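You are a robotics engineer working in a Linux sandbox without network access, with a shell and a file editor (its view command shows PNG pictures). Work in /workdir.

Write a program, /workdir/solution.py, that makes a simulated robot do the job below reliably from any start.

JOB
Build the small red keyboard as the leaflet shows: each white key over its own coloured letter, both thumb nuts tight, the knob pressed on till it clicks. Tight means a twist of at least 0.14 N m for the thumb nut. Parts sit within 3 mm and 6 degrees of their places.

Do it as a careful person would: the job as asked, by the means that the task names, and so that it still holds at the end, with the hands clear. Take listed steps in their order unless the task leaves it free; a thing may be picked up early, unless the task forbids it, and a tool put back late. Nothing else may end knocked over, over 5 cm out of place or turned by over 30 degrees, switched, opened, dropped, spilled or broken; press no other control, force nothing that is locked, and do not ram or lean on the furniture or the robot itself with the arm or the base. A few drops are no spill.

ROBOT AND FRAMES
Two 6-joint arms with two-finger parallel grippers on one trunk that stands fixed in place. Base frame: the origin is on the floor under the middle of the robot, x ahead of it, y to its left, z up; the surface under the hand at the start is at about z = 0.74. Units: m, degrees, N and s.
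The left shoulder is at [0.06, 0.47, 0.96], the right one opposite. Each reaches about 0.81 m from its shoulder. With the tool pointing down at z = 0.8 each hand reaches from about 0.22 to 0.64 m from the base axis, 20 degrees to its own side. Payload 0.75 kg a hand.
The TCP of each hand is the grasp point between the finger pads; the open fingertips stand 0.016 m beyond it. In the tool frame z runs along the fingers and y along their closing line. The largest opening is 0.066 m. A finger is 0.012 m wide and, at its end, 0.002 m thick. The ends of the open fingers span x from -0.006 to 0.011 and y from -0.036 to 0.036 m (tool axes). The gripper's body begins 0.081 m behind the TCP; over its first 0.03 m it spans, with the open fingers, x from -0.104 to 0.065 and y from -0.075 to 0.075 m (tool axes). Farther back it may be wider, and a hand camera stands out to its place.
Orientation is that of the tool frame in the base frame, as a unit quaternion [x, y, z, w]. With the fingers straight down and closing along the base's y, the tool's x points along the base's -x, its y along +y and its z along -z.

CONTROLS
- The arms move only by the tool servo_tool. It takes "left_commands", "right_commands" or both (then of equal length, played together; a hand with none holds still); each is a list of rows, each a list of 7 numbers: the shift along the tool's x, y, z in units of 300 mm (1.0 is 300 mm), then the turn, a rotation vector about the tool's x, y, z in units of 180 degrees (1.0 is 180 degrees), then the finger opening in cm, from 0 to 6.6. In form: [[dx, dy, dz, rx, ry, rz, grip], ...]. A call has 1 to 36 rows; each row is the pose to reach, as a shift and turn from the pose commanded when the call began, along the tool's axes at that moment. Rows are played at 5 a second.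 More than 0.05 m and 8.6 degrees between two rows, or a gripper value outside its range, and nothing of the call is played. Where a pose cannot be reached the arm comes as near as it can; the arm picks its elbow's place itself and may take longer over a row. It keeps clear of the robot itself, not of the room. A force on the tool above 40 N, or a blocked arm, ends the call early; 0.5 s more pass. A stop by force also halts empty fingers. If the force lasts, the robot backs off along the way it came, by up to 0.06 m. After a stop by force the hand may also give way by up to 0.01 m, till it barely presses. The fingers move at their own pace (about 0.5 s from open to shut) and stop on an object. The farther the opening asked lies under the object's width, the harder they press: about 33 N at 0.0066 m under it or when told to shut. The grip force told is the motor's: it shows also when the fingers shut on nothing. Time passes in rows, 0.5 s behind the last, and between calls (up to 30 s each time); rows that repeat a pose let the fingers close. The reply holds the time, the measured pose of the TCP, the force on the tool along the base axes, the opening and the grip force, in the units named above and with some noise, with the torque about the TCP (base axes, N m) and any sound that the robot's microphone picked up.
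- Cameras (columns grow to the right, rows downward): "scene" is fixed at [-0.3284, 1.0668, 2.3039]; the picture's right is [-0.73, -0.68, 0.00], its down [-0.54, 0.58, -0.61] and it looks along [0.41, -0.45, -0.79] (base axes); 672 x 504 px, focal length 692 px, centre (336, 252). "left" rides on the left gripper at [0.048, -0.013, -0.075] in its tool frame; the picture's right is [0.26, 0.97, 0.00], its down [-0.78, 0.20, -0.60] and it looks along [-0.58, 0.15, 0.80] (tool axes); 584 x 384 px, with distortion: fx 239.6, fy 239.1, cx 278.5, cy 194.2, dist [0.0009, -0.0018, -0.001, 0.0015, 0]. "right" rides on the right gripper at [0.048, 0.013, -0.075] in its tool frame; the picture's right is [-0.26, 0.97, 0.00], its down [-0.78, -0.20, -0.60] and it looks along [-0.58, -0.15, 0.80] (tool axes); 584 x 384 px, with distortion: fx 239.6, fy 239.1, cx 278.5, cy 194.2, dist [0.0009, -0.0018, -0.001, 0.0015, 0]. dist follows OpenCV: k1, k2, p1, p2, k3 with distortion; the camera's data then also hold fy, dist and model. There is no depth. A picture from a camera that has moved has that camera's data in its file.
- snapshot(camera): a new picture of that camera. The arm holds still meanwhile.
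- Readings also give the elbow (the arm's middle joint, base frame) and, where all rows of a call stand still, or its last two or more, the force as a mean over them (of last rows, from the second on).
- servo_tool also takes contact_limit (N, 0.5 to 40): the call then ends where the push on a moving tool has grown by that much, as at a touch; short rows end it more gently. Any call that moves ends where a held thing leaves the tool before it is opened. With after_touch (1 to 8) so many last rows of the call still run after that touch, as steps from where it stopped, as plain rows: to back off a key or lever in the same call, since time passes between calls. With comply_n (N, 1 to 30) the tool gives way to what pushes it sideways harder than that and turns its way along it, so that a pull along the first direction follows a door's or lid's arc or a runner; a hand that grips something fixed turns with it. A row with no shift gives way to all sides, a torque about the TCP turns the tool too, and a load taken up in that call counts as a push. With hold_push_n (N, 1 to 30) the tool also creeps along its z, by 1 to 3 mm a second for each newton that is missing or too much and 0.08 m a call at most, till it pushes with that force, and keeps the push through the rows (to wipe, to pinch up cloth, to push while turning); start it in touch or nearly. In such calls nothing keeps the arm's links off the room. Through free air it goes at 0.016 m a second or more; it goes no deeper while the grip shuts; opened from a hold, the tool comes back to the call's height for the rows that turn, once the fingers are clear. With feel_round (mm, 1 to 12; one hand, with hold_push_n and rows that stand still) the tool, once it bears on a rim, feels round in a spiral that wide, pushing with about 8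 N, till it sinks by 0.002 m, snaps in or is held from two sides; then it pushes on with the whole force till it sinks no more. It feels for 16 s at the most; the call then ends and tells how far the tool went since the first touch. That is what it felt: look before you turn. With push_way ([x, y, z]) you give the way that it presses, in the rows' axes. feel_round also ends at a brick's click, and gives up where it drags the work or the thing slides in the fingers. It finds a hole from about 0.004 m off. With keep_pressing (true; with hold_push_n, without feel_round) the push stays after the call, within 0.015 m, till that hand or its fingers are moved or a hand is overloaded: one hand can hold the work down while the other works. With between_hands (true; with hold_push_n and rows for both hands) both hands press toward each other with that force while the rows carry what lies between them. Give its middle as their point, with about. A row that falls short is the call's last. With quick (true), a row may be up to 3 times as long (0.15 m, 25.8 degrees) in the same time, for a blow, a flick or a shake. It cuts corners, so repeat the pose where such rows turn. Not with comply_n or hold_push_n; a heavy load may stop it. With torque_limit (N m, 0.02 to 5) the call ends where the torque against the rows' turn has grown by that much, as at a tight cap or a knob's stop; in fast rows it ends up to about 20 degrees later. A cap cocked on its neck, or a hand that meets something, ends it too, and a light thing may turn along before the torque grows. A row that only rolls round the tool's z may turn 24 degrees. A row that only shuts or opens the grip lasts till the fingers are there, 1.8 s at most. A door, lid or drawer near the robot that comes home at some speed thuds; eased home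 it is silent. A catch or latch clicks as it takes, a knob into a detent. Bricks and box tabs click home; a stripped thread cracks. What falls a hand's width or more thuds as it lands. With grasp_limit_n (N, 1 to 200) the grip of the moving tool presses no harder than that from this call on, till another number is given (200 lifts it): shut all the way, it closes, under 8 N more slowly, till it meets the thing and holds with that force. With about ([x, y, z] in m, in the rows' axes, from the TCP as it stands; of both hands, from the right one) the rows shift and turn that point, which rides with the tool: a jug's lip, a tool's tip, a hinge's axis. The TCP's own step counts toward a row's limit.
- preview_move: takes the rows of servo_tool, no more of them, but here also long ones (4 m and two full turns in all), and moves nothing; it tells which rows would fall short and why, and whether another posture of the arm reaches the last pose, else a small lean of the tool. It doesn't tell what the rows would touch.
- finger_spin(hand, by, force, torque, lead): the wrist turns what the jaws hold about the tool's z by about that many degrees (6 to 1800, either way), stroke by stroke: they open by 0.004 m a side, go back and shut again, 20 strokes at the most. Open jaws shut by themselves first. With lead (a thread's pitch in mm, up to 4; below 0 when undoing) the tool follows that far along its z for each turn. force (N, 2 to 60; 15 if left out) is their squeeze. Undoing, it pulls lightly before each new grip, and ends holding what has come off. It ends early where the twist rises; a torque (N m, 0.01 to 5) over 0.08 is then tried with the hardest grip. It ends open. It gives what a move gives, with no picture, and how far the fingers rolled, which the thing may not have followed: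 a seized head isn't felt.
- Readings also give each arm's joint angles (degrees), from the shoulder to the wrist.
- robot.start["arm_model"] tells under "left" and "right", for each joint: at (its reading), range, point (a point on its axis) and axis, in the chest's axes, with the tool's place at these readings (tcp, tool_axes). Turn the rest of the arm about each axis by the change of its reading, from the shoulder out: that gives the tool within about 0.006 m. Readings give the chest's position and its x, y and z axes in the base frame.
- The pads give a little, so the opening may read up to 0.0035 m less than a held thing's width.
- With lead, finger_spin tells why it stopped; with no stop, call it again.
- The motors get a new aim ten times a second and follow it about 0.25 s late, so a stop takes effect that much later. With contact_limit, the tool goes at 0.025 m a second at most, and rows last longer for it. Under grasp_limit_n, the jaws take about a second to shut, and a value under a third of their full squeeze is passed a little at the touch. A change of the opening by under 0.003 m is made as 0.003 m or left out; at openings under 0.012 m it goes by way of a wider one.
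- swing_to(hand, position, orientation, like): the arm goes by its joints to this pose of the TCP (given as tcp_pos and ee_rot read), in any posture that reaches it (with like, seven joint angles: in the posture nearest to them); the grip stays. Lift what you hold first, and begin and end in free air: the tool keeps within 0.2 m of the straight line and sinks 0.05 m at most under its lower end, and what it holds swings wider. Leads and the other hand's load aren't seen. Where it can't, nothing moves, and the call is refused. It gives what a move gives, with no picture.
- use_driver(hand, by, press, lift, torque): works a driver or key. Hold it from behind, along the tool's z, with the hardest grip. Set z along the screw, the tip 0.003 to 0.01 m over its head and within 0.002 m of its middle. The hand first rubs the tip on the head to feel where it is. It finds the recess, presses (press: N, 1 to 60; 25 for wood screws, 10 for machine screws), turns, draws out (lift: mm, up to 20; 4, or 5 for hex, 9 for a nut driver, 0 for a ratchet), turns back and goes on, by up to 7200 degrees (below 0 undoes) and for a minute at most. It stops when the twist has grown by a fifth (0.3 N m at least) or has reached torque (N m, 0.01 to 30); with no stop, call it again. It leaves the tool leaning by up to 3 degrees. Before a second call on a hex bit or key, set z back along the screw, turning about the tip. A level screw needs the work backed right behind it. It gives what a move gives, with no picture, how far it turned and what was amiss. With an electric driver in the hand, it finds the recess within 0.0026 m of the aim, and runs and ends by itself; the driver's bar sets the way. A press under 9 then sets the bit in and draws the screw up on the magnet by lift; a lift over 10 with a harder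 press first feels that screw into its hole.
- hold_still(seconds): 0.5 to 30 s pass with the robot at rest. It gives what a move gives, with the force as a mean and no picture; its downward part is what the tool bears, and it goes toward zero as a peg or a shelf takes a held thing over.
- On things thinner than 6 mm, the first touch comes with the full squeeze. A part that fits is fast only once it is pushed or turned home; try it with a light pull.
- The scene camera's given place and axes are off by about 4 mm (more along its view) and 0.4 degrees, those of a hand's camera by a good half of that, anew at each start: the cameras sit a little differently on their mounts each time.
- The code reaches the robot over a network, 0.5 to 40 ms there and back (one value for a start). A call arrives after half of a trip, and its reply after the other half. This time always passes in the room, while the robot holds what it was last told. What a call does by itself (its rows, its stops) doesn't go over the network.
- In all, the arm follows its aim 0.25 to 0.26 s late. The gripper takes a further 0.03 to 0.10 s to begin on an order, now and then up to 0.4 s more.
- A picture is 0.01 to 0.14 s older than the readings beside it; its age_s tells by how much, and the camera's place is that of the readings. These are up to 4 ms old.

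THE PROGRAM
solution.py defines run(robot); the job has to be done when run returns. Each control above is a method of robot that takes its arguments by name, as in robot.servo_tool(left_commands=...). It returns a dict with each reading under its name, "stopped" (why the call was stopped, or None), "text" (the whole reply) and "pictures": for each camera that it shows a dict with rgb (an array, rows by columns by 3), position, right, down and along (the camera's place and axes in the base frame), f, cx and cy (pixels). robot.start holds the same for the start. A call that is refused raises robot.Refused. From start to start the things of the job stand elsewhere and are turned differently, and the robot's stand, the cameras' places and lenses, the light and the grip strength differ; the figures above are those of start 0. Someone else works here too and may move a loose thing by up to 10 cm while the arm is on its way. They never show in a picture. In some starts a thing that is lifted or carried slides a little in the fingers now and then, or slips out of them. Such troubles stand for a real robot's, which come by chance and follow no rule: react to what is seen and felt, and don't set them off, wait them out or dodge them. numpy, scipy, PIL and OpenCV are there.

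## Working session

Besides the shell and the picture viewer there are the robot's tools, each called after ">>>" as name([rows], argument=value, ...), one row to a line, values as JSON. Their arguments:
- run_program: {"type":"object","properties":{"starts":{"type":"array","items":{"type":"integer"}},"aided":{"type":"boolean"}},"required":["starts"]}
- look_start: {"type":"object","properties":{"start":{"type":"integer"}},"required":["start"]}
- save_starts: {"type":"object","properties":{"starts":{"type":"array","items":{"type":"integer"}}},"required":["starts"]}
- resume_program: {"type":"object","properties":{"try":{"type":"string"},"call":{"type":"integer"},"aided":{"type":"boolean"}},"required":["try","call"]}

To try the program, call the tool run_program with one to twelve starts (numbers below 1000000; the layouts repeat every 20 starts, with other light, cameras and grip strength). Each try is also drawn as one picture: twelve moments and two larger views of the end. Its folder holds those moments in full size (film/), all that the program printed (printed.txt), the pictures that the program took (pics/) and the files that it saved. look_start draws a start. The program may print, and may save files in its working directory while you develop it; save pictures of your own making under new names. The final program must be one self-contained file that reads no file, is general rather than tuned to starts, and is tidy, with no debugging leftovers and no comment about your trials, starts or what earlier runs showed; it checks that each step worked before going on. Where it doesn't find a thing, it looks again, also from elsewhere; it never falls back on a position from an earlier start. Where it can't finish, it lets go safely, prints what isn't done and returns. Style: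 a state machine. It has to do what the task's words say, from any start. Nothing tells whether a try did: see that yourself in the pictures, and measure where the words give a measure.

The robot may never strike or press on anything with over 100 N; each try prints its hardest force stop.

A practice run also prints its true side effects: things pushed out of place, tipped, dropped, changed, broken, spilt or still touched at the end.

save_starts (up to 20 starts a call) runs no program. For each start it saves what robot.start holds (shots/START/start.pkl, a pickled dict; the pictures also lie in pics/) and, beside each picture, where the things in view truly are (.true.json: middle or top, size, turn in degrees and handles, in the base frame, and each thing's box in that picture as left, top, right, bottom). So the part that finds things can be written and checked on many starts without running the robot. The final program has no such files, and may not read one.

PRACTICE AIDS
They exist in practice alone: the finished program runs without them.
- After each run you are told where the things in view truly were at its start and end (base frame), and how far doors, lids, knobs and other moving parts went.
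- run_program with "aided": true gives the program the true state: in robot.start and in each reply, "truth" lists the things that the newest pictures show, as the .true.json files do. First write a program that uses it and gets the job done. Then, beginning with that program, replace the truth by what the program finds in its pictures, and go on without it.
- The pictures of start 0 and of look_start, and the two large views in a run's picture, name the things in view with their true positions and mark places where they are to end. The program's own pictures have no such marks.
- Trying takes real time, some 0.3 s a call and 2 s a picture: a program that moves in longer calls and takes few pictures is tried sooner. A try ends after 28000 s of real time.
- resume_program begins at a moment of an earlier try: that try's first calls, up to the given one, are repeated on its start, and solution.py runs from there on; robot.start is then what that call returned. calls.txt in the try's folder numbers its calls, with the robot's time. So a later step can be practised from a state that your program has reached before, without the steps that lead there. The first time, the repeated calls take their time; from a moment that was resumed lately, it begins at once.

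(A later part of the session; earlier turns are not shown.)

>>> run_program(starts=[100,101,105,106,108,109,112,113,115,116,117,119], aided=true)

```text
start 100: the program ran to its end; ended at 1771 s after 1001 calls; force stops 4, the hardest at 53 N; side effects: none; picture: runs/029_start100/film.png
truly, at the start (base frame, m): small keyboard case middle [0.418, 0.274, 0.77], turned -93.0 degrees; piano key middle [0.481, 0.628, 0.756], turned -94.0 degrees; piano key middle [0.481, -0.016, 0.756], turned -92.0 degrees; piano key middle [0.47, 0.464, 0.756], turned -94.0 degrees; piano key middle [0.512, -0.158, 0.756], turned -98.0 degrees; piano key middle [0.49, 0.728, 0.756], turned 72.0 degrees; piano key middle [0.483, 0.083, 0.756], turned -92.0 degrees; piano key middle [0.476, 0.546, 0.756], turned -94.0 degrees; wide piano key middle [0.479, -0.065, 0.756], turned -92.0 degrees; piano key middle [0.484, 0.669, 0.762], turned -94.0 degrees; piano key middle [0.478, 0.587, 0.762], turned -94.0 degrees; piano key middle [0.473, 0.505, 0.762], turned -94.0 degrees; piano key middle [0.482, 0.033, 0.762], turned -92.0 degrees; piano key middle [0.362, -0.1, 0.762], turned 31.0 degrees; key rail middle [0.368, 0.594, 0.753], turned -94.0 degrees; thumb nut middle [0.556, 0.045, 0.752], turned -141.0 degrees
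truly, at the end (base frame, m): small keyboard case middle [0.412, 0.275, 0.77], turned -91.0 degrees; piano key middle [0.393, 0.358, 0.766], turned -91.0 degrees; piano key middle [0.393, 0.334, 0.766], turned -91.0 degrees; piano key middle [0.393, 0.311, 0.766], turned -91.0 degrees; piano key middle [0.393, 0.287, 0.766], turned -92.0 degrees; piano key middle [0.392, 0.264, 0.766], turned -91.0 degrees; piano key middle [0.392, 0.24, 0.766], turned -91.0 degrees; piano key middle [0.391, 0.217, 0.766], turned -91.0 degrees; wide piano key middle [0.391, 0.194, 0.766], turned -91.0 degrees; piano key middle [0.482, 0.512, 0.793], turned -98.0 degrees; piano key middle [0.417, 0.297, 0.782], turned -39.0 degrees; piano key middle [0.482, 0.508, 0.762], turned -93.0 degrees; piano key middle [0.42, 0.323, 0.789], turned -88.0 degrees; piano key middle [0.392, -0.021, 0.762], turned 166.0 degrees; key rail middle [0.368, 0.594, 0.753], turned -94.0 degrees; thumb nut middle [0.556, 0.045, 0.752], turned -141.0 degrees
sim 1771 calls 1001 real 2121 cpu 293 left 9 troubles 14

start 101: the program ran to its end; ended at 1215 s after 692 calls; force stops 9, the hardest at 42 N; side effects: none; picture: runs/029_start101/film.png
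truly, at the start (base frame, m): small keyboard case middle [0.373, 0.279, 0.77], turned -96.0 degrees; piano key middle [0.42, 0.639, 0.756], turned -93.0 degrees; piano key middle [0.431, -0.011, 0.756], turned -70.0 degrees; piano key middle [0.44, 0.478, 0.756], turned -90.0 degrees; piano key middle [0.443, -0.173, 0.756], turned 126.0 degrees; piano key middle [0.425, 0.721, 0.756], turned -93.0 degrees; piano key middle [0.397, 0.082, 0.756], turned -70.0 degrees; piano key middle [0.415, 0.557, 0.756], turned -93.0 degrees; wide piano key middle [0.448, -0.057, 0.756], turned -70.0 degrees; piano key middle [0.423, 0.68, 0.762], turned -93.0 degrees; piano key middle [0.418, 0.598, 0.762], turned -93.0 degrees; piano key middle [0.413, 0.516, 0.762], turned -93.0 degrees; piano key middle [0.437, 0.03, 0.762], turned 112.0 degrees; piano key middle [0.508, -0.067, 0.762], turned -69.0 degrees; key rail middle [0.307, 0.604, 0.753], turned -93.0 degrees; thumb nut middle [0.304, 0.023, 0.752], turned 110.0 degrees
truly, at the end (base frame, m): small keyboard case middle [0.373, 0.279, 0.77], turned -96.0 degrees; piano key middle [0.362, 0.363, 0.766], turned -97.0 degrees; piano key middle [0.36, 0.34, 0.766], turned -96.0 degrees; piano key middle [0.357, 0.316, 0.766], turned -96.0 degrees; piano key middle [0.354, 0.293, 0.766], turned -96.0 degrees; piano key middle [0.352, 0.27, 0.766], turned -96.0 degrees; piano key middle [0.349, 0.246, 0.766], turned -96.0 degrees; piano key middle [0.347, 0.223, 0.766], turned -96.0 degrees; wide piano key middle [0.344, 0.2, 0.766], turned -96.0 degrees; piano key middle [0.386, 0.351, 0.772], turned -96.0 degrees; piano key middle [0.383, 0.322, 0.772], turned -96.0 degrees; piano key middle [0.408, 0.525, 0.762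], turned -89.0 degrees; piano key middle [0.437, 0.03, 0.762], turned 112.0 degrees; piano key middle [0.508, -0.067, 0.762], turned -69.0 degrees; key rail middle [0.307, 0.604, 0.753], turned -93.0 degrees; thumb nut middle [0.304, 0.023, 0.752], turned 110.0 degrees
sim 1215 calls 692 real 1574 cpu 166 left 8 troubles 11

start 105: the program ran to its end; ended at 1573 s after 929 calls; force stops 0; side effects: none; picture: runs/029_start105/film.png
truly, at the start (base frame, m): small keyboard case middle [0.456, 0.133, 0.77], turned -92.0 degrees; piano key middle [0.455, 0.465, 0.756], turned -87.0 degrees; piano key middle [0.459, -0.138, 0.756], turned -95.0 degrees; piano key middle [0.465, 0.301, 0.756], turned -87.0 degrees; piano key middle [0.369, -0.291, 0.756], turned -104.0 degrees; piano key middle [0.45, 0.546, 0.756], turned -87.0 degrees; piano key middle [0.467, -0.04, 0.756], turned -95.0 degrees; piano key middle [0.46, 0.383, 0.756], turned -87.0 degrees; wide piano key middle [0.455, -0.187, 0.756], turned -95.0 degrees; piano key middle [0.453, 0.505, 0.762], turned -87.0 degrees; piano key middle [0.458, 0.424, 0.762], turned -87.0 degrees; piano key middle [0.463, 0.342, 0.762], turned -87.0 degrees; piano key middle [0.502, -0.083, 0.762], turned -97.0 degrees; piano key middle [0.485, -0.239, 0.762], turned -75.0 degrees; key rail middle [0.347, 0.417, 0.753], turned -87.0 degrees; thumb nut middle [0.341, -0.07, 0.752], turned -79.0 degrees
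truly, at the end (base frame, m): small keyboard case middle [0.433, 0.139, 0.77], turned -91.0 degrees; piano key middle [0.414, 0.221, 0.766], turned -91.0 degrees; piano key middle [0.414, 0.198, 0.766], turned -91.0 degrees; piano key middle [0.414, 0.174, 0.766], turned -91.0 degrees; piano key middle [0.413, 0.15, 0.766], turned -91.0 degrees; piano key middle [0.413, 0.127, 0.766], turned -91.0 degrees; piano key middle [0.412, 0.104, 0.766], turned -91.0 degrees; piano key middle [0.412, 0.08, 0.766], turned -91.0 degrees; wide piano key middle [0.411, 0.057, 0.766], turned -91.0 degrees; piano key middle [0.439, 0.212, 0.772], turned -91.0 degrees; piano key middle [0.439, 0.183, 0.772], turned -91.0 degrees; piano key middle [0.438, 0.141, 0.772], turned -90.0 degrees; piano key middle [0.437, 0.115, 0.772], turned -91.0 degrees; piano key middle [0.437, 0.089, 0.772], turned -91.0 degrees; key rail middle [0.347, 0.417, 0.753], turned -87.0 degrees; thumb nut middle [0.341, -0.07, 0.752], turned -79.0 degrees
sim 1572 calls 929 real 1805 cpu 192 left 5 troubles 12

start 106: the program ran to its end; ended at 1809 s after 1002 calls; force stops 6, the hardest at 43 N; side effects: none; picture: runs/029_start106/film.png
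truly, at the start (base frame, m): small keyboard case middle [0.393, 0.271, 0.77], turned -92.0 degrees; piano key middle [0.406, 0.613, 0.756], turned -89.0 degrees; piano key middle [0.423, 0.005, 0.756], turned -92.0 degrees; piano key middle [0.41, 0.449, 0.756], turned -89.0 degrees; piano key middle [0.316, -0.163, 0.756], turned 153.0 degrees; piano key middle [0.4, 0.727, 0.754], turned 98.0 degrees; piano key middle [0.427, 0.103, 0.756], turned -92.0 degrees; piano key middle [0.408, 0.531, 0.756], turned -89.0 degrees; wide piano key middle [0.421, -0.045, 0.756], turned -92.0 degrees; piano key middle [0.405, 0.654, 0.762], turned -89.0 degrees; piano key middle [0.407, 0.572, 0.762], turned -89.0 degrees; piano key middle [0.409, 0.49, 0.762], turned -89.0 degrees; piano key middle [0.494, 0.055, 0.762], turned 66.0 degrees; piano key middle [0.419, -0.094, 0.762], turned -92.0 degrees; key rail middle [0.296, 0.57, 0.753], turned -89.0 degrees; thumb nut middle [0.319, 0.053, 0.752], turned -43.0 degrees
truly, at the end (base frame, m): small keyboard case middle [0.384, 0.275, 0.77], turned -89.0 degrees; piano key middle [0.362, 0.356, 0.766], turned -89.0 degrees; piano key middle [0.362, 0.333, 0.766], turned -89.0 degrees; piano key middle [0.362, 0.309, 0.766], turned -89.0 degrees; piano key middle [0.364, 0.286, 0.766], turned -89.0 degrees; piano key middle [0.364, 0.262, 0.766], turned -89.0 degrees; piano key middle [0.365, 0.239, 0.766], turned -89.0 degrees; piano key middle [0.365, 0.216, 0.766], turned -89.0 degrees; wide piano key middle [0.366, 0.192, 0.766], turned -89.0 degrees; piano key middle [0.414, 0.575, 0.762], turned -88.0 degrees; piano key middle [0.387, 0.348, 0.772], turned -89.0 degrees; piano key middle [0.409, 0.49, 0.762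], turned -89.0 degrees; piano key middle [0.388, 0.319, 0.772], turned -89.0 degrees; piano key middle [0.316, -0.005, 0.762], turned -86.0 degrees; key rail middle [0.296, 0.57, 0.753], turned -89.0 degrees; keyboard knob middle [0.291, -0.064, 0.756], turned 65.0 degrees
sim 1809 calls 1002 real 2069 cpu 233 left 8 troubles 17

start 108: the program ran to its end; ended at 926 s after 496 calls; force stops 0; side effects: none; picture: runs/029_start108/film.png
truly, at the start (base frame, m): small keyboard case middle [0.37, 0.186, 0.77], turned -94.0 degrees; piano key middle [0.425, 0.536, 0.756], turned -84.0 degrees; piano key middle [0.444, -0.082, 0.756], turned -89.0 degrees; piano key middle [0.442, 0.373, 0.756], turned -84.0 degrees; piano key middle [0.473, -0.269, 0.751], turned -71.0 degrees; piano key middle [0.417, 0.618, 0.756], turned -84.0 degrees; piano key middle [0.38, 0.013, 0.756], turned -94.0 degrees; piano key middle [0.434, 0.455, 0.756], turned -84.0 degrees; wide piano key middle [0.311, -0.179, 0.755], turned 10.0 degrees; piano key middle [0.421, 0.577, 0.762], turned -84.0 degrees; piano key middle [0.429, 0.496, 0.762], turned -84.0 degrees; piano key middle [0.438, 0.414, 0.762], turned -84.0 degrees; piano key middle [0.444, -0.033, 0.762], turned -89.0 degrees; piano key middle [0.446, -0.181, 0.762], turned -89.0 degrees; key rail middle [0.302, 0.532, 0.753], turned 98.0 degrees; thumb nut middle [0.323, -0.037, 0.752], turned -178.0 degrees
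truly, at the end (base frame, m): small keyboard case middle [0.37, 0.186, 0.77], turned -94.0 degrees; piano key middle [0.356, 0.27, 0.766], turned -94.0 degrees; piano key middle [0.354, 0.246, 0.766], turned -94.0 degrees; piano key middle [0.353, 0.223, 0.766], turned -94.0 degrees; piano key middle [0.452, -0.227, 0.755], turned 3.0 degrees; piano key middle [0.417, 0.618, 0.756], turned -84.0 degrees; piano key middle [0.38, 0.013, 0.756], turned -94.0 degrees; piano key middle [0.434, 0.455, 0.756], turned -84.0 degrees; wide piano key middle [0.311, -0.179, 0.755], turned 10.0 degrees; piano key middle [0.421, 0.577, 0.762], turned -84.0 degrees; piano key middle [0.429, 0.496, 0.762], turned -84.0 degrees; piano key middle [0.438, 0.414, 0.762], turned -84.0 degrees; piano key middle [0.444, -0.033, 0.762], turned -89.0 degrees; piano key middle [0.446, -0.181, 0.762], turned -89.0 degrees; key rail middle [0.302, 0.532, 0.753], turned 98.0 degrees; thumb nut middle [0.509, -0.125, 0.752], turned 178.0 degrees
sim 926 calls 496 real 1409 cpu 223 left 14 troubles 3

start 109: the program ran to its end; ended at 1439 s after 807 calls; force stops 1, the hardest at 45 N; side effects: none; picture: runs/029_start109/film.png
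truly, at the start (base frame, m): small keyboard case middle [0.47, 0.335, 0.77], turned -88.0 degrees; piano key middle [0.485, 0.68, 0.756], turned -89.0 degrees; piano key middle [0.471, 0.056, 0.756], turned -92.0 degrees; piano key middle [0.487, 0.516, 0.756], turned -89.0 degrees; piano key middle [0.42, -0.113, 0.756], turned -71.0 degrees; piano key middle [0.484, 0.762, 0.756], turned -89.0 degrees; piano key middle [0.475, 0.154, 0.756], turned -92.0 degrees; piano key middle [0.486, 0.598, 0.756], turned -89.0 degrees; wide piano key middle [0.513, 0.007, 0.756], turned 91.0 degrees; piano key middle [0.484, 0.721, 0.762], turned -89.0 degrees; piano key middle [0.485, 0.639, 0.762], turned -89.0 degrees; piano key middle [0.486, 0.557, 0.762], turned -89.0 degrees; piano key middle [0.473, 0.105, 0.762], turned -92.0 degrees; piano key middle [0.467, -0.043, 0.762], turned -92.0 degrees; key rail middle [0.375, 0.695, 0.753], turned -91.0 degrees; thumb nut middle [0.401, 0.114, 0.752], turned -36.0 degrees
truly, at the end (base frame, m): small keyboard case middle [0.462, 0.337, 0.77], turned -86.0 degrees; piano key middle [0.436, 0.417, 0.766], turned -86.0 degrees; piano key middle [0.437, 0.394, 0.766], turned -86.0 degrees; piano key middle [0.439, 0.37, 0.766], turned -85.0 degrees; piano key middle [0.442, 0.347, 0.766], turned -86.0 degrees; piano key middle [0.444, 0.324, 0.766], turned -86.0 degrees; piano key middle [0.445, 0.3, 0.766], turned -86.0 degrees; piano key middle [0.447, 0.277, 0.766], turned -86.0 degrees; wide piano key middle [0.449, 0.254, 0.766], turned -86.0 degrees; piano key middle [0.462, 0.41, 0.772], turned -86.0 degrees; piano key middle [0.499, 0.558, 0.762], turned -89.0 degrees; piano key middle [0.492, 0.558, 0.793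], turned -89.0 degrees; piano key middle [0.378, 0.017, 0.768], turned -92.0 degrees; piano key middle [0.296, 0.028, 0.756], turned -98.0 degrees; key rail middle [0.375, 0.695, 0.753], turned -91.0 degrees; thumb nut middle [0.401, 0.114, 0.752], turned -36.0 degrees
sim 1439 calls 807 real 1887 cpu 219 left 8 troubles 10

start 112: the program ran to its end; ended at 1259 s after 676 calls; force stops 8, the hardest at 43 N; side effects: none; picture: runs/029_start112/film.png
truly, at the start (base frame, m): small keyboard case middle [0.41, 0.29, 0.77], turned -91.0 degrees; piano key middle [0.428, 0.616, 0.756], turned -90.0 degrees; piano key middle [0.429, 0.01, 0.756], turned -89.0 degrees; piano key middle [0.428, 0.452, 0.756], turned -90.0 degrees; piano key middle [0.491, -0.16, 0.756], turned -112.0 degrees; piano key middle [0.421, 0.736, 0.755], turned 43.0 degrees; piano key middle [0.459, 0.111, 0.756], turned 105.0 degrees; piano key middle [0.428, 0.534, 0.756], turned -90.0 degrees; wide piano key middle [0.429, -0.04, 0.756], turned -89.0 degrees; piano key middle [0.428, 0.657, 0.762], turned -90.0 degrees; piano key middle [0.479, 0.568, 0.762], turned 96.0 degrees; piano key middle [0.428, 0.493, 0.762], turned -90.0 degrees; piano key middle [0.493, 0.052, 0.762], turned 104.0 degrees; piano key middle [0.482, -0.092, 0.762], turned -101.0 degrees; key rail middle [0.318, 0.727, 0.753], turned 91.0 degrees; thumb nut middle [0.294, -0.026, 0.75], turned 92.0 degrees
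truly, at the end (base frame, m): small keyboard case middle [0.41, 0.29, 0.77], turned -91.0 degrees; piano key middle [0.392, 0.373, 0.766], turned -91.0 degrees; piano key middle [0.391, 0.349, 0.766], turned -91.0 degrees; piano key middle [0.391, 0.326, 0.766], turned -91.0 degrees; piano key middle [0.39, 0.302, 0.766], turned -91.0 degrees; piano key middle [0.39, 0.279, 0.766], turned -91.0 degrees; piano key middle [0.39, 0.256, 0.766], turned -91.0 degrees; piano key middle [0.389, 0.232, 0.766], turned -91.0 degrees; wide piano key middle [0.389, 0.208, 0.766], turned -91.0 degrees; piano key middle [0.417, 0.363, 0.772], turned -91.0 degrees; piano key middle [0.472, 0.581, 0.762], turned 106.0 degrees; piano key middle [0.428, 0.493, 0.762], turned -90.0 degrees; piano key middle [0.493, 0.052, 0.762], turned 104.0 degrees; piano key middle [0.482, -0.092, 0.762], turned -101.0 degrees; key rail middle [0.318, 0.727, 0.753], turned 91.0 degrees; thumb nut middle [0.294, -0.026, 0.75], turned 92.0 degrees
sim 1259 calls 676 real 1558 cpu 151 left 9 troubles 10

start 113: the program ran to its end; ended at 2180 s after 1202 calls; force stops 3, the hardest at 46 N; side effects: none; picture: runs/029_start113/film.png
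truly, at the start (base frame, m): small keyboard case middle [0.463, 0.23, 0.77], turned -90.0 degrees; piano key middle [0.492, 0.579, 0.756], turned -90.0 degrees; piano key middle [0.467, -0.042, 0.756], turned -93.0 degrees; piano key middle [0.483, 0.391, 0.756], turned 89.0 degrees; piano key middle [0.513, -0.205, 0.756], turned 77.0 degrees; piano key middle [0.492, 0.661, 0.756], turned -90.0 degrees; piano key middle [0.472, 0.056, 0.756], turned -93.0 degrees; piano key middle [0.492, 0.497, 0.756], turned -90.0 degrees; wide piano key middle [0.465, -0.091, 0.756], turned -93.0 degrees; piano key middle [0.492, 0.62, 0.762], turned -90.0 degrees; piano key middle [0.492, 0.538, 0.762], turned -90.0 degrees; piano key middle [0.491, 0.456, 0.762], turned -90.0 degrees; piano key middle [0.403, 0.002, 0.762], turned 87.0 degrees; piano key middle [0.463, -0.14, 0.762], turned -93.0 degrees; key rail middle [0.381, 0.538, 0.753], turned -90.0 degrees; thumb nut middle [0.352, -0.027, 0.752], turned 0.0 degrees
truly, at the end (base frame, m): small keyboard case middle [0.462, 0.231, 0.77], turned -90.0 degrees; piano key middle [0.443, 0.313, 0.766], turned -90.0 degrees; piano key middle [0.442, 0.29, 0.766], turned -90.0 degrees; piano key middle [0.442, 0.266, 0.766], turned -90.0 degrees; piano key middle [0.442, 0.243, 0.766], turned -90.0 degrees; piano key middle [0.442, 0.219, 0.766], turned -90.0 degrees; piano key middle [0.443, 0.196, 0.766], turned -90.0 degrees; piano key middle [0.442, 0.172, 0.766], turned -90.0 degrees; wide piano key middle [0.443, 0.149, 0.766], turned -90.0 degrees; piano key middle [0.467, 0.304, 0.772], turned -90.0 degrees; piano key middle [0.468, 0.276, 0.772], turned -90.0 degrees; piano key middle [0.372, 0.0, 0.762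], turned -103.0 degrees; piano key middle [0.446, 0.26, 0.789], turned 90.0 degrees; piano key middle [0.369, 0.001, 0.793], turned -102.0 degrees; key rail middle [0.381, 0.538, 0.753], turned -90.0 degrees; thumb nut middle [0.352, -0.027, 0.752], turned 0.0 degrees
sim 2180 calls 1202 real 2426 cpu 245 left 7 troubles 19

start 115: the program ran to its end; ended at 1562 s after 842 calls; force stops 8, the hardest at 43 N; side effects: none; picture: runs/029_start115/film.png
truly, at the start (base frame, m): small keyboard case middle [0.45, 0.228, 0.77], turned -89.0 degrees; piano key middle [0.475, 0.561, 0.756], turned -87.0 degrees; piano key middle [0.361, -0.212, 0.756], turned -10.0 degrees; piano key middle [0.482, 0.398, 0.756], turned -87.0 degrees; piano key middle [0.476, -0.192, 0.756], turned -91.0 degrees; piano key middle [0.471, 0.643, 0.756], turned -87.0 degrees; piano key middle [0.481, 0.054, 0.756], turned -91.0 degrees; piano key middle [0.478, 0.479, 0.756], turned -87.0 degrees; wide piano key middle [0.356, 0.001, 0.756], turned 178.0 degrees; piano key middle [0.452, 0.6, 0.762], turned 93.0 degrees; piano key middle [0.477, 0.52, 0.762], turned -87.0 degrees; piano key middle [0.48, 0.439, 0.762], turned -87.0 degrees; piano key middle [0.48, 0.005, 0.762], turned -91.0 degrees; piano key middle [0.477, -0.143, 0.762], turned -91.0 degrees; key rail middle [0.348, 0.591, 0.753], turned 99.0 degrees; thumb nut middle [0.42, -0.043, 0.752], turned -88.0 degrees
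truly, at the end (base frame, m): small keyboard case middle [0.451, 0.228, 0.77], turned -89.0 degrees; piano key middle [0.429, 0.309, 0.766], turned -89.0 degrees; piano key middle [0.429, 0.286, 0.766], turned -89.0 degrees; piano key middle [0.43, 0.262, 0.766], turned -89.0 degrees; piano key middle [0.431, 0.239, 0.766], turned -89.0 degrees; piano key middle [0.431, 0.216, 0.766], turned -89.0 degrees; piano key middle [0.431, 0.192, 0.766], turned -89.0 degrees; piano key middle [0.431, 0.169, 0.766], turned -89.0 degrees; wide piano key middle [0.432, 0.145, 0.766], turned -89.0 degrees; piano key middle [0.455, 0.301, 0.772], turned -89.0 degrees; piano key middle [0.455, 0.272, 0.772], turned -89.0 degrees; piano key middle [0.455, 0.231, 0.772], turned -89.0 degrees; piano key middle [0.441, 0.037, 0.762], turned -136.0 degrees; piano key middle [0.477, -0.143, 0.762], turned -91.0 degrees; key rail middle [0.349, 0.591, 0.753], turned 99.0 degrees; thumb nut middle [0.42, -0.043, 0.752], turned -88.0 degrees
sim 1562 calls 842 real 1938 cpu 174 left 7 troubles 13

start 116: the program ran to its end; ended at 1339 s after 722 calls; force stops 0; side effects: kb black2 is still touched; picture: runs/029_start116/film.png
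truly, at the start (base frame, m): small keyboard case middle [0.43, 0.284, 0.77], turned -87.0 degrees; piano key middle [0.476, 0.623, 0.756], turned -92.0 degrees; piano key middle [0.469, 0.013, 0.756], turned -89.0 degrees; piano key middle [0.469, 0.459, 0.756], turned -92.0 degrees; piano key middle [0.455, -0.16, 0.756], turned 64.0 degrees; piano key middle [0.469, 0.736, 0.755], turned 69.0 degrees; piano key middle [0.467, 0.112, 0.756], turned -89.0 degrees; piano key middle [0.472, 0.541, 0.756], turned -92.0 degrees; wide piano key middle [0.47, -0.036, 0.756], turned -89.0 degrees; piano key middle [0.477, 0.664, 0.762], turned -92.0 degrees; piano key middle [0.474, 0.582, 0.762], turned -92.0 degrees; piano key middle [0.471, 0.5, 0.762], turned -92.0 degrees; piano key middle [0.527, 0.06, 0.762], turned -101.0 degrees; piano key middle [0.472, -0.085, 0.762], turned -89.0 degrees; key rail middle [0.352, 0.643, 0.753], turned -90.0 degrees; thumb nut middle [0.369, 0.12, 0.752], turned -71.0 degrees
truly, at the end (base frame, m): small keyboard case middle [0.426, 0.286, 0.77], turned -85.0 degrees; piano key middle [0.398, 0.366, 0.766], turned -85.0 degrees; piano key middle [0.4, 0.342, 0.766], turned -84.0 degrees; piano key middle [0.403, 0.319, 0.766], turned -85.0 degrees; piano key middle [0.405, 0.295, 0.766], turned -85.0 degrees; piano key middle [0.407, 0.272, 0.766], turned -85.0 degrees; piano key middle [0.409, 0.248, 0.766], turned -84.0 degrees; piano key middle [0.411, 0.226, 0.766], turned -85.0 degrees; wide piano key middle [0.413, 0.202, 0.766], turned -85.0 degrees; piano key middle [0.479, 0.501, 0.762], turned -93.0 degrees; piano key middle [0.407, 0.586, 0.762], turned -96.0 degrees; piano key middle [0.477, 0.497, 0.794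], turned -93.0 degrees; piano key middle [0.472, -0.085, 0.762], turned -89.0 degrees; key rail middle [0.353, 0.642, 0.753], turned -90.0 degrees; thumb nut middle [0.369, 0.12, 0.752], turned -71.0 degrees; thumb nut middle [0.384, 0.059, 0.752], turned -75.0 degrees
sim 1339 calls 722 real 1780 cpu 176 left 9 troubles 10

start 117: the program ran to its end; ended at 1355 s after 732 calls; force stops 1, the hardest at 41 N; side effects: none; picture: runs/029_start117/film.png
truly, at the start (base frame, m): small keyboard case middle [0.357, 0.331, 0.77], turned -88.0 degrees; piano key middle [0.389, 0.668, 0.756], turned -94.0 degrees; piano key middle [0.379, 0.03, 0.756], turned -87.0 degrees; piano key middle [0.379, 0.504, 0.756], turned -94.0 degrees; piano key middle [0.376, -0.109, 0.756], turned -136.0 degrees; piano key middle [0.394, 0.75, 0.756], turned -94.0 degrees; piano key middle [0.375, 0.128, 0.756], turned -87.0 degrees; piano key middle [0.384, 0.586, 0.756], turned -94.0 degrees; wide piano key middle [0.382, -0.019, 0.756], turned -87.0 degrees; piano key middle [0.392, 0.709, 0.762], turned -94.0 degrees; piano key middle [0.387, 0.627, 0.762], turned -94.0 degrees; piano key middle [0.382, 0.545, 0.762], turned -94.0 degrees; piano key middle [0.403, 0.087, 0.762], turned -83.0 degrees; piano key middle [0.286, 0.011, 0.762], turned 12.0 degrees; key rail middle [0.276, 0.634, 0.753], turned -94.0 degrees; thumb nut middle [0.292, -0.087, 0.752], turned -94.0 degrees
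truly, at the end (base frame, m): small keyboard case middle [0.356, 0.331, 0.77], turned -87.0 degrees; piano key middle [0.331, 0.413, 0.766], turned -88.0 degrees; piano key middle [0.333, 0.389, 0.766], turned -87.0 degrees; piano key middle [0.334, 0.366, 0.766], turned -87.0 degrees; piano key middle [0.335, 0.342, 0.766], turned -87.0 degrees; piano key middle [0.336, 0.319, 0.766], turned -87.0 degrees; piano key middle [0.338, 0.296, 0.766], turned -87.0 degrees; piano key middle [0.339, 0.272, 0.766], turned -87.0 degrees; wide piano key middle [0.34, 0.249, 0.766], turned -87.0 degrees; piano key middle [0.397, 0.624, 0.762], turned -98.0 degrees; piano key middle [0.411, 0.097, 0.762], turned -94.0 degrees; piano key middle [0.217, 0.385, 0.762], turned -78.0 degrees; piano key middle [0.357, 0.405, 0.772], turned -87.0 degrees; piano key middle [0.285, 0.011, 0.762], turned 12.0 degrees; key rail middle [0.275, 0.634, 0.753], turned -94.0 degrees; thumb nut middle [0.293, -0.087, 0.752], turned -94.0 degrees
sim 1355 calls 732 real 1685 cpu 166 left 9 troubles 11

start 119: the program ran to its end; ended at 1363 s after 790 calls; force stops 6, the hardest at 40 N; side effects: none; picture: runs/029_start119/film.png
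truly, at the start (base frame, m): small keyboard case middle [0.411, 0.278, 0.77], turned -92.0 degrees; piano key middle [0.42, 0.615, 0.756], turned -90.0 degrees; piano key middle [0.416, 0.003, 0.756], turned -96.0 degrees; piano key middle [0.42, 0.451, 0.756], turned -90.0 degrees; piano key middle [0.337, -0.162, 0.756], turned -100.0 degrees; piano key middle [0.413, 0.737, 0.755], turned 38.0 degrees; piano key middle [0.426, 0.101, 0.756], turned -96.0 degrees; piano key middle [0.42, 0.533, 0.756], turned -90.0 degrees; wide piano key middle [0.448, -0.048, 0.756], turned 90.0 degrees; piano key middle [0.42, 0.656, 0.762], turned -90.0 degrees; piano key middle [0.42, 0.574, 0.762], turned -90.0 degrees; piano key middle [0.42, 0.492, 0.762], turned -90.0 degrees; piano key middle [0.421, 0.052, 0.762], turned -96.0 degrees; piano key middle [0.472, -0.158, 0.762], turned -116.0 degrees; key rail middle [0.309, 0.574, 0.753], turned -90.0 degrees; thumb nut middle [0.307, 0.022, 0.752], turned -150.0 degrees
truly, at the end (base frame, m): small keyboard case middle [0.411, 0.278, 0.77], turned -92.0 degrees; piano key middle [0.394, 0.361, 0.766], turned -92.0 degrees; piano key middle [0.393, 0.338, 0.766], turned -92.0 degrees; piano key middle [0.392, 0.314, 0.766], turned -92.0 degrees; piano key middle [0.391, 0.291, 0.766], turned -92.0 degrees; piano key middle [0.391, 0.267, 0.766], turned -92.0 degrees; piano key middle [0.39, 0.244, 0.766], turned -92.0 degrees; piano key middle [0.389, 0.221, 0.766], turned -92.0 degrees; wide piano key middle [0.388, 0.197, 0.766], turned -92.0 degrees; piano key middle [0.419, 0.351, 0.772], turned -92.0 degrees; piano key middle [0.471, 0.495, 0.793], turned -91.0 degrees; piano key middle [0.473, 0.494,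 0.762], turned -91.0 degrees; piano key middle [0.489, 0.004, 0.752], turned 174.0 degrees; piano key middle [0.472, -0.158, 0.762], turned -116.0 degrees; key rail middle [0.312, 0.574, 0.753], turned -90.0 degrees; keyboard knob middle [0.299, -0.08, 0.756], turned 84.0 degrees
sim 1363 calls 790 real 1779 cpu 190 left 8 troubles 13
```

```bash
cd /workdir/runs; for r in 029_start1*; do echo "== $r"; grep -E '^!!!|Traceback|Error' $r/dev.txt | sed 's/^!!! //' | cut -c1-90 | awk '{k=$0; sub(/^[0-9]+ /,"",k); c[k]++; n[k]=n[k]" "$1} END{for(k in c) print "  ",c[k],k,"@"n[k]}' | cut -c1-190; done
```

```text
== 029_start100
   2 align: the left arm was stopped: stopped in row 2 (left hand): the force on the tool p @ 579 779
   1 align: the part does not sit in the fingers as it should @ 830
   1 Not done: black key 1, black key 2, black key 3, black key 4, black key 5, rail, left @ 1001
   4 insert: the part has not gone onto its pins @ 185 196 596 825
   2 black key 1: no way to grip it @ 695 746
   4 check: the part does not sit in its seat @ 527 562 644 695
   1 align: the left arm was stopped: stopped in row 5 (left hand): the force on the tool p @ 786
== 029_start101
   2 align: the left arm was stopped: stopped in row 6 (left hand): the force on the tool p @ 604 683
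   1 Not done: black key 2, black key 3, black key 4, black key 5, rail, left thumb nut, ri @ 692
   1 pick: a pose is out of reach @ 141
   1 check: the part does not sit in its seat @ 506
   6 align: the left arm was stopped: stopped in row 7 (left hand): the force on the tool p @ 534 563 571 613 646 654
   1 align: the left arm was stopped: stopped in row 9 (left hand): the force on the tool p @ 526
== 029_start105
   1 black key 5: not found @ 927
   3 insert: the part has not gone onto its pins @ 555 568 722
   7 black key 5: no way to grip it @ 742 751 801 813 864 876 927
   1 Not done: black key 5, rail, left thumb nut, right thumb nut, knob @ 929
   1 check: the part does not sit in its seat @ 742
== 029_start106
   1 Not done: black key 2, black key 3, black key 4, black key 5, rail, left thumb nut, r @ 1002
   7 insert: the part has not gone onto its pins @ 158 556 660 674 789 837 851
   2 align: the left arm was stopped: stopped in row 8 (left hand): the force on the tool p @ 484 774
   2 black key 2: no way to grip it @ 906 915
   3 check: the part does not sit in its seat @ 460 724 906
   1 insert: the left arm was stopped: stopped in row 7 (left hand): the force on the tool  @ 538
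   2 align: the left arm was stopped: stopped in row 9 (left hand): the force on the tool p @ 498 993
== 029_start108
   1 Not done: white key F, white key G, white key A, white key B, white key C', black key  @ 496
   1 white key F: not found @ 495
   2 white key F: no way to grip it @ 443 495
== 029_start109
   3 align: the hand does not come to rest where it should @ 520 540 717
   1 Not done: black key 2, black key 3, black key 4, black key 5, rail, left thumb nut, ri @ 807
   4 insert: the part has not gone onto its pins @ 440 449 771 787
   2 check: the part does not sit in its seat @ 490 656
   1 align: the left arm was stopped: stopped in row 9 (left hand): the force on the tool p @ 731
== 029_start112
   1 pick: the fingers have not closed on the part @ 674
   1 align: the left arm was stopped: stopped in row 6 (left hand): the force on the tool p @ 507
   1 Not done: black key 1, black key 2, black key 3, black key 4, black key 5, rail, left  @ 676
   4 align: the left arm was stopped: stopped in row 8 (left hand): the force on the tool p @ 498 592 602 648
   1 check: the part does not sit in its seat @ 476
   1 align: the left arm was stopped: stopped in row 7 (left hand): the force on the tool p @ 639
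   2 align: the left arm was stopped: stopped in row 9 (left hand): the force on the tool p @ 545 554
== 029_start113
   1 insert: the left arm was stopped: stopped in row 10 (left hand): the force on the too @ 1173
   2 align: the hand does not come to rest where it should @ 825 997
   1 pick: a pose is out of reach @ 315
   6 insert: the part has not gone onto its pins @ 224 617 667 767 895 1190
   3 black key 3: no way to grip it @ 1022 1073 1085
   3 check: the part does not sit in its seat @ 734 918 1022
   1 align: the left arm was stopped: stopped in row 7 (left hand): the force on the tool p @ 842
   1 Not done: black key 3, black key 4, black key 5, rail, left thumb nut, right thumb nu @ 1202
   1 align: the left arm was stopped: stopped in row 9 (left hand): the force on the tool p @ 781
   1 align: the part has slipped from the fingers @ 488
== 029_start115
   1 Not done: black key 3, black key 4, black key 5, rail, left thumb nut, right thumb nut @ 842
   1 align: the part does not sit in the fingers as it should @ 494
   3 insert: the part has not gone onto its pins @ 431 443 488
   2 align: the left arm was stopped: stopped in row 8 (left hand): the force on the tool p @ 675 831
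   1 check: the part does not sit in its seat @ 625
   3 align: the left arm was stopped: stopped in row 7 (left hand): the force on the tool p @ 687 723 737
   3 align: the left arm was stopped: stopped in row 9 (left hand): the force on the tool p @ 773 786 818
== 029_start116
   3 align: the hand does not come to rest where it should @ 635 654 698
   2 align: the part does not sit in the fingers as it should @ 550 555
   2 insert: the part has not gone onto its pins @ 483 712
   1 Not done: black key 1, black key 2, black key 3, black key 4, black key 5, rail, left  @ 722
   1 align: a pose is out of reach @ 485
   2 check: the part does not sit in its seat @ 454 603
== 029_start117
   2 align: the hand does not come to rest where it should @ 629 648
   2 insert: the part has not gone onto its pins @ 461 547
   1 Not done: black key 1, black key 2, black key 3, black key 4, black key 5, rail, left  @ 732
   2 align: a pose is out of reach @ 463 551
   4 check: the part does not sit in its seat @ 437 522 596 698
   1 align: the left arm was stopped: stopped in row 5 (left hand): the force on the tool p @ 719
== 029_start119
   2 pick: the left arm was stopped: stopped in row 11 (left hand): the force on the tool p @ 582 626
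   3 pick: the left arm was stopped: stopped in row 8 (left hand): the force on the tool pa @ 567 597 611
   3 align: the hand does not come to rest where it should @ 508 527 759
   1 Not done: black key 2, black key 3, black key 4, black key 5, rail, left thumb nut, ri @ 790
   1 insert: the part has not gone onto its pins @ 781
   2 check: the part does not sit in its seat @ 476 661
   1 set_down: the part has slipped from the fingers @ 198
   1 align: the part has slipped from the fingers @ 674
```

```bash
cd /workdir/runs; awk '/CHOOSE black key 1/{f=1} f' 029_start101/dev.txt | cut -c1-170 | head -120
```

```text
434 CHOOSE black key 1
    plan black [420.8 680.1 759.2] tilt 1 left cost 0.1 tips [ 0.  -8.  16.5] pitch 0 open 25 
434 INSPECT
    [437] seen 0.73/83 [-1.2  0.3 -0.3 -0.7  2.  -0.2]
    plan black [421.4 680.7 759. ] tilt 1 left cost 0.1 tips [ 0.  -8.  16.5] pitch 0 open 25 
437 PICK
    [441] hover 0.67/101 [-0.  -0.7  1.6  0.6  0.1 -0.1]
    settle 2 calls 0.50
    gap 11.2 at [ 0.5  0.1  0.2  0.1  0.1 -0.3]
446 ALIGN
    [452] see_load 0.75/72 [-0.   1.1 -1.  -0.6  0.5 -0.7]
    held True [ 1.9  0.1 -0.7  0.5 -0.6 -0.7]
    [452] follow_case 0.74/410 [-0.5  0.3 -0.4 -0.1 -0.  -0.1]
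    settle 5 calls 0.37
457 INSERT
    [460] see_load 0.80/67 [ 0.3  0.2 -0.2  0.2 -0.5 -0. ]
    held True [ 2.   0.1 -0.9  0.  -0.4 -0.7]
    off seat [ 0.1 -0.5]
462 CHECK
    [466] follow_case 0.73/931 [-0.2 -0.4 -0.4  0.  -0.   0.1]
    [466] seen_in_seat 0.71/76 [-0.1 -0.2  5.4  0.9  0.1  0.3]
    off seat [0.3 5.9]
    [469] follow_case 0.75/640 [-0.3  0.3 -0.5 -0.   0.   0.1]
    [469] seen_in_seat 0.68/155 [ 0.2 -0.5  2.4  0.9  0.5  0.1]
    off seat [0.6 2.9]
469 CHOOSE black key 2
    plan black [415.7 597.2 756.4] tilt 1 left cost 0.1 tips [ 0.  -8.  16.5] pitch 0 open 25 
469 INSPECT
    [473] seen 0.75/81 [-1.6  0.5  2.  -0.3 -0.3  0.5]
    plan black [416.4 598.8 758.4] tilt 1 left cost 0.1 tips [ 0.  -8.  16.5] pitch 0 open 25 
473 PICK
    [477] hover 0.68/101 [ 0.2 -1.1  2.   0.6  0.5 -0. ]
    settle 2 calls 0.56
    gap 11.2 at [ 0.8 -0.4  0.5  0.  -0.1  0.1]
482 ALIGN
    [487] see_load 0.73/74 [-0.2  1.4 -2.   0.   0.4 -0.5]
    held True [ 2.1 -0.1 -1.5  0.4  0.  -0.5]
    [487] follow_case 0.74/566 [ 0.6  0.1 -0.3 -0.1 -0.1 -0. ]
    settle 6 calls 0.49
493 INSERT
    [496] see_load 0.77/64 [ 0.3 -0.9 -2.2 -2.6  0.1 -0.2]
    held True [ 2.8  0.3 -3.2  0.5 -2.5 -0.7]
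    off seat [ 0.8 -0.2]
498 CHECK
    [502] follow_case 0.74/1000 [ 0.  -0.3 -0.1  0.  -0.   0. ]
    [502] seen_in_seat 0.72/75 [ 0.2 -0.3  6.6 -0.1  0.2 -0.2]
    off seat [0.5 6.6]
    [506] follow_case 0.72/810 [-0.4  0.2 -0.4 -0.   0.  -0.1]
    [506] seen_in_seat 0.63/157 [ 0.4 -0.2  5.7  1.3  0.8 -0.1]
    off seat [0.4 6.4]
!!! 506 check: the part does not sit in its seat
506 RECOVER
506 CHOOSE black key 2
    no plan black [378.2 322.7 776.3]
    plan black [410.6 516.9 760. ] tilt 0 left cost 0.0 tips [ 0.  -8.  16.5] pitch 0 open 25 
506 INSPECT
    [509] seen 0.75/81 [ 0.2  0.3 -0.7 -0.4  0.4 -0.3]
    plan black [411.  516.6 759.3] tilt 1 left cost 0.1 tips [ 0.  -8.  16.5] pitch 0 open 25 
509 PICK
    [513] hover 0.73/101 [ 0.  -0.8  1.1  0.6  0.1  0. ]
    settle 2 calls 0.52
    gap 11.2 at [ 0.7 -0.5 -0.1  0.2 -0.   0. ]
518 ALIGN
    [523] see_load 0.72/80 [ 1.3  0.3 -0.  -1.6 -2.5 -0.1]
    held True [ 1.9 -0.1  0.1 -2.5 -1.6 -0.1]
    [523] follow_case 0.74/536 [ 0.4  0.  -0.3 -0.1 -0.   0.1]
      [526]  stopped in row 9 (left hand): the force on the tool passed its limit at 40 N (the readings are from after the stop); the commanded
!!! 526 align: the left arm was stopped: stopped in row 9 (left hand): the force on the tool passed its limit at 40 N (the readings are from after the stop); the commande
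526 RECOVER
527 ALIGN
    [531] see_load 0.76/72 [-0.3 -1.1  0.8 -2.6  1.1 -0.1]
    held True [ 2.2  0.2  1.3 -1.4 -4.2 -0.3]
    [531] follow_case 0.75/596 [-0.   0.1 -0.4 -0.1  0.   0. ]
      [534]  stopped in row 7 (left hand): the force on the tool passed its limit at 42 N (the readings are from after the stop); the commanded
!!! 534 align: the left arm was stopped: stopped in row 7 (left hand): the force on the tool passed its limit at 42 N (the readings are from after the stop); the commande
534 RECOVER
535 SET_DOWN
    [539] see_load 0.76/68 [-0.4 -0.2  0.3 -1.2  1.3 -0.5]
    held True [ 2.6  0.4  1.8 -0.1 -5.4 -0.8]
543 CHOOSE black key 2
    plan black [410.1 516.6 760.5] tilt 1 left cost 0.1 tips [ 0.  -8.  16.5] pitch 0 open 25 
543 INSPECT
    [547] seen 0.74/80 [-1.9 -0.7 -1.1 -0.6 -0.2  1.2]
    plan black [409.6 518.5 759.4] tilt 1 left cost 0.1 tips [ 0.  -8.  16.5] pitch 0 open 25 
547 PICK
    [551] hover 0.73/101 [-0.2 -0.8  0.8  0.5  0.3 -0.2]
    settle 1 calls 0.23
    gap 11.2 at [ 0.9  0.3  1.1  0.1 -0.1 -0. ]
555 ALIGN
    [560] see_load 0.74/73 [-0.3  0.7  0.1 -1.2  0.3  0.6]
    held True [ 2.2 -0.   1.3  0.3 -1.2  0.6]
    [560] follow_case 0.74/535 [-0.1 -0.  -0.5 -0.1 -0.  -0.1]
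      [563]  stopped in row 7 (left hand): the force on the tool passed its limit at 42 N (the readings are from after the stop); the commanded
!!! 563 align: the left arm was stopped: stopped in row 7 (left hand): the force on the tool passed its limit at 42 N (the readings are from after the stop); the commande
563 RECOVER
564 ALIGN
    [568] see_load 0.72/73 [ 0.3 -1.   0.6 -2.2 -0.1 -0. ]
    held True [ 2.3  0.2  2.3  0.2 -3.4  0.5]
    [568] follow_case 0.74/535 [ 0.  -0.1 -0.3 -0.1 -0.  -0. ]
      [571]  stopped in row 7 (left hand): the force on the tool passed its limit at 42 N (the readings are from after the stop); the commanded
!!! 571 align: the left arm was stopped: stopped in row 7 (left hand): the force on the tool passed its limit at 42 N (the readings are from after the stop); the commande
571 RECOVER
572 SET_DOWN
    [576] see_load 0.76/66 [ 0.1  0.1 -0.3 -0.7  1.1 -1.4]
    held True [ 2.8  0.6  2.2  1.2 -4.1 -0.9]
580 CHOOSE black key 2
    plan black [408.7 518.6 760.3] tilt 1 left cost 0.1 tips [ 0.  -8.  16.5] pitch 0 open 25 
580 INSPECT
    [584] seen 0.73/80 [-1.3 -2.  -0.6  0.1 -0.5  0.8]
    plan black [406.8 520.2 759.7] tilt 1 left cost 0.0 tips [ 0.  -8.  16.5] pitch 0 open 25 
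584 PICK
    [588] hover 0.73/101 [-0.  -0.1  0.7  0.2  0.5 -0. ]
    settle 5 calls 0.76
    gap 11.2 at [ 0.6  0.1 -0.3  0.1  0.1 -0.3]
596 ALIGN
    [601] see_load 0.69/74 [ 1.1  0.6  0.1 -1.5 -1.3 -0.5]
    held True [ 2.1  0.2  0.  -1.3 -1.5 -0.5]
    [601] follow_case 0.74/543 [-0.1  0.3 -0.2 -0.1 -0.   0.1]
      [604]  stopped in row 6 (left hand): the force on the tool passed its limit at 41 N (the readings are from after the stop); the commanded
!!! 604 align: the left arm was stopped: stopped in row 6 (left hand): the force on the tool passed its limit at 41 N (the readings are from after the stop); the commande
```

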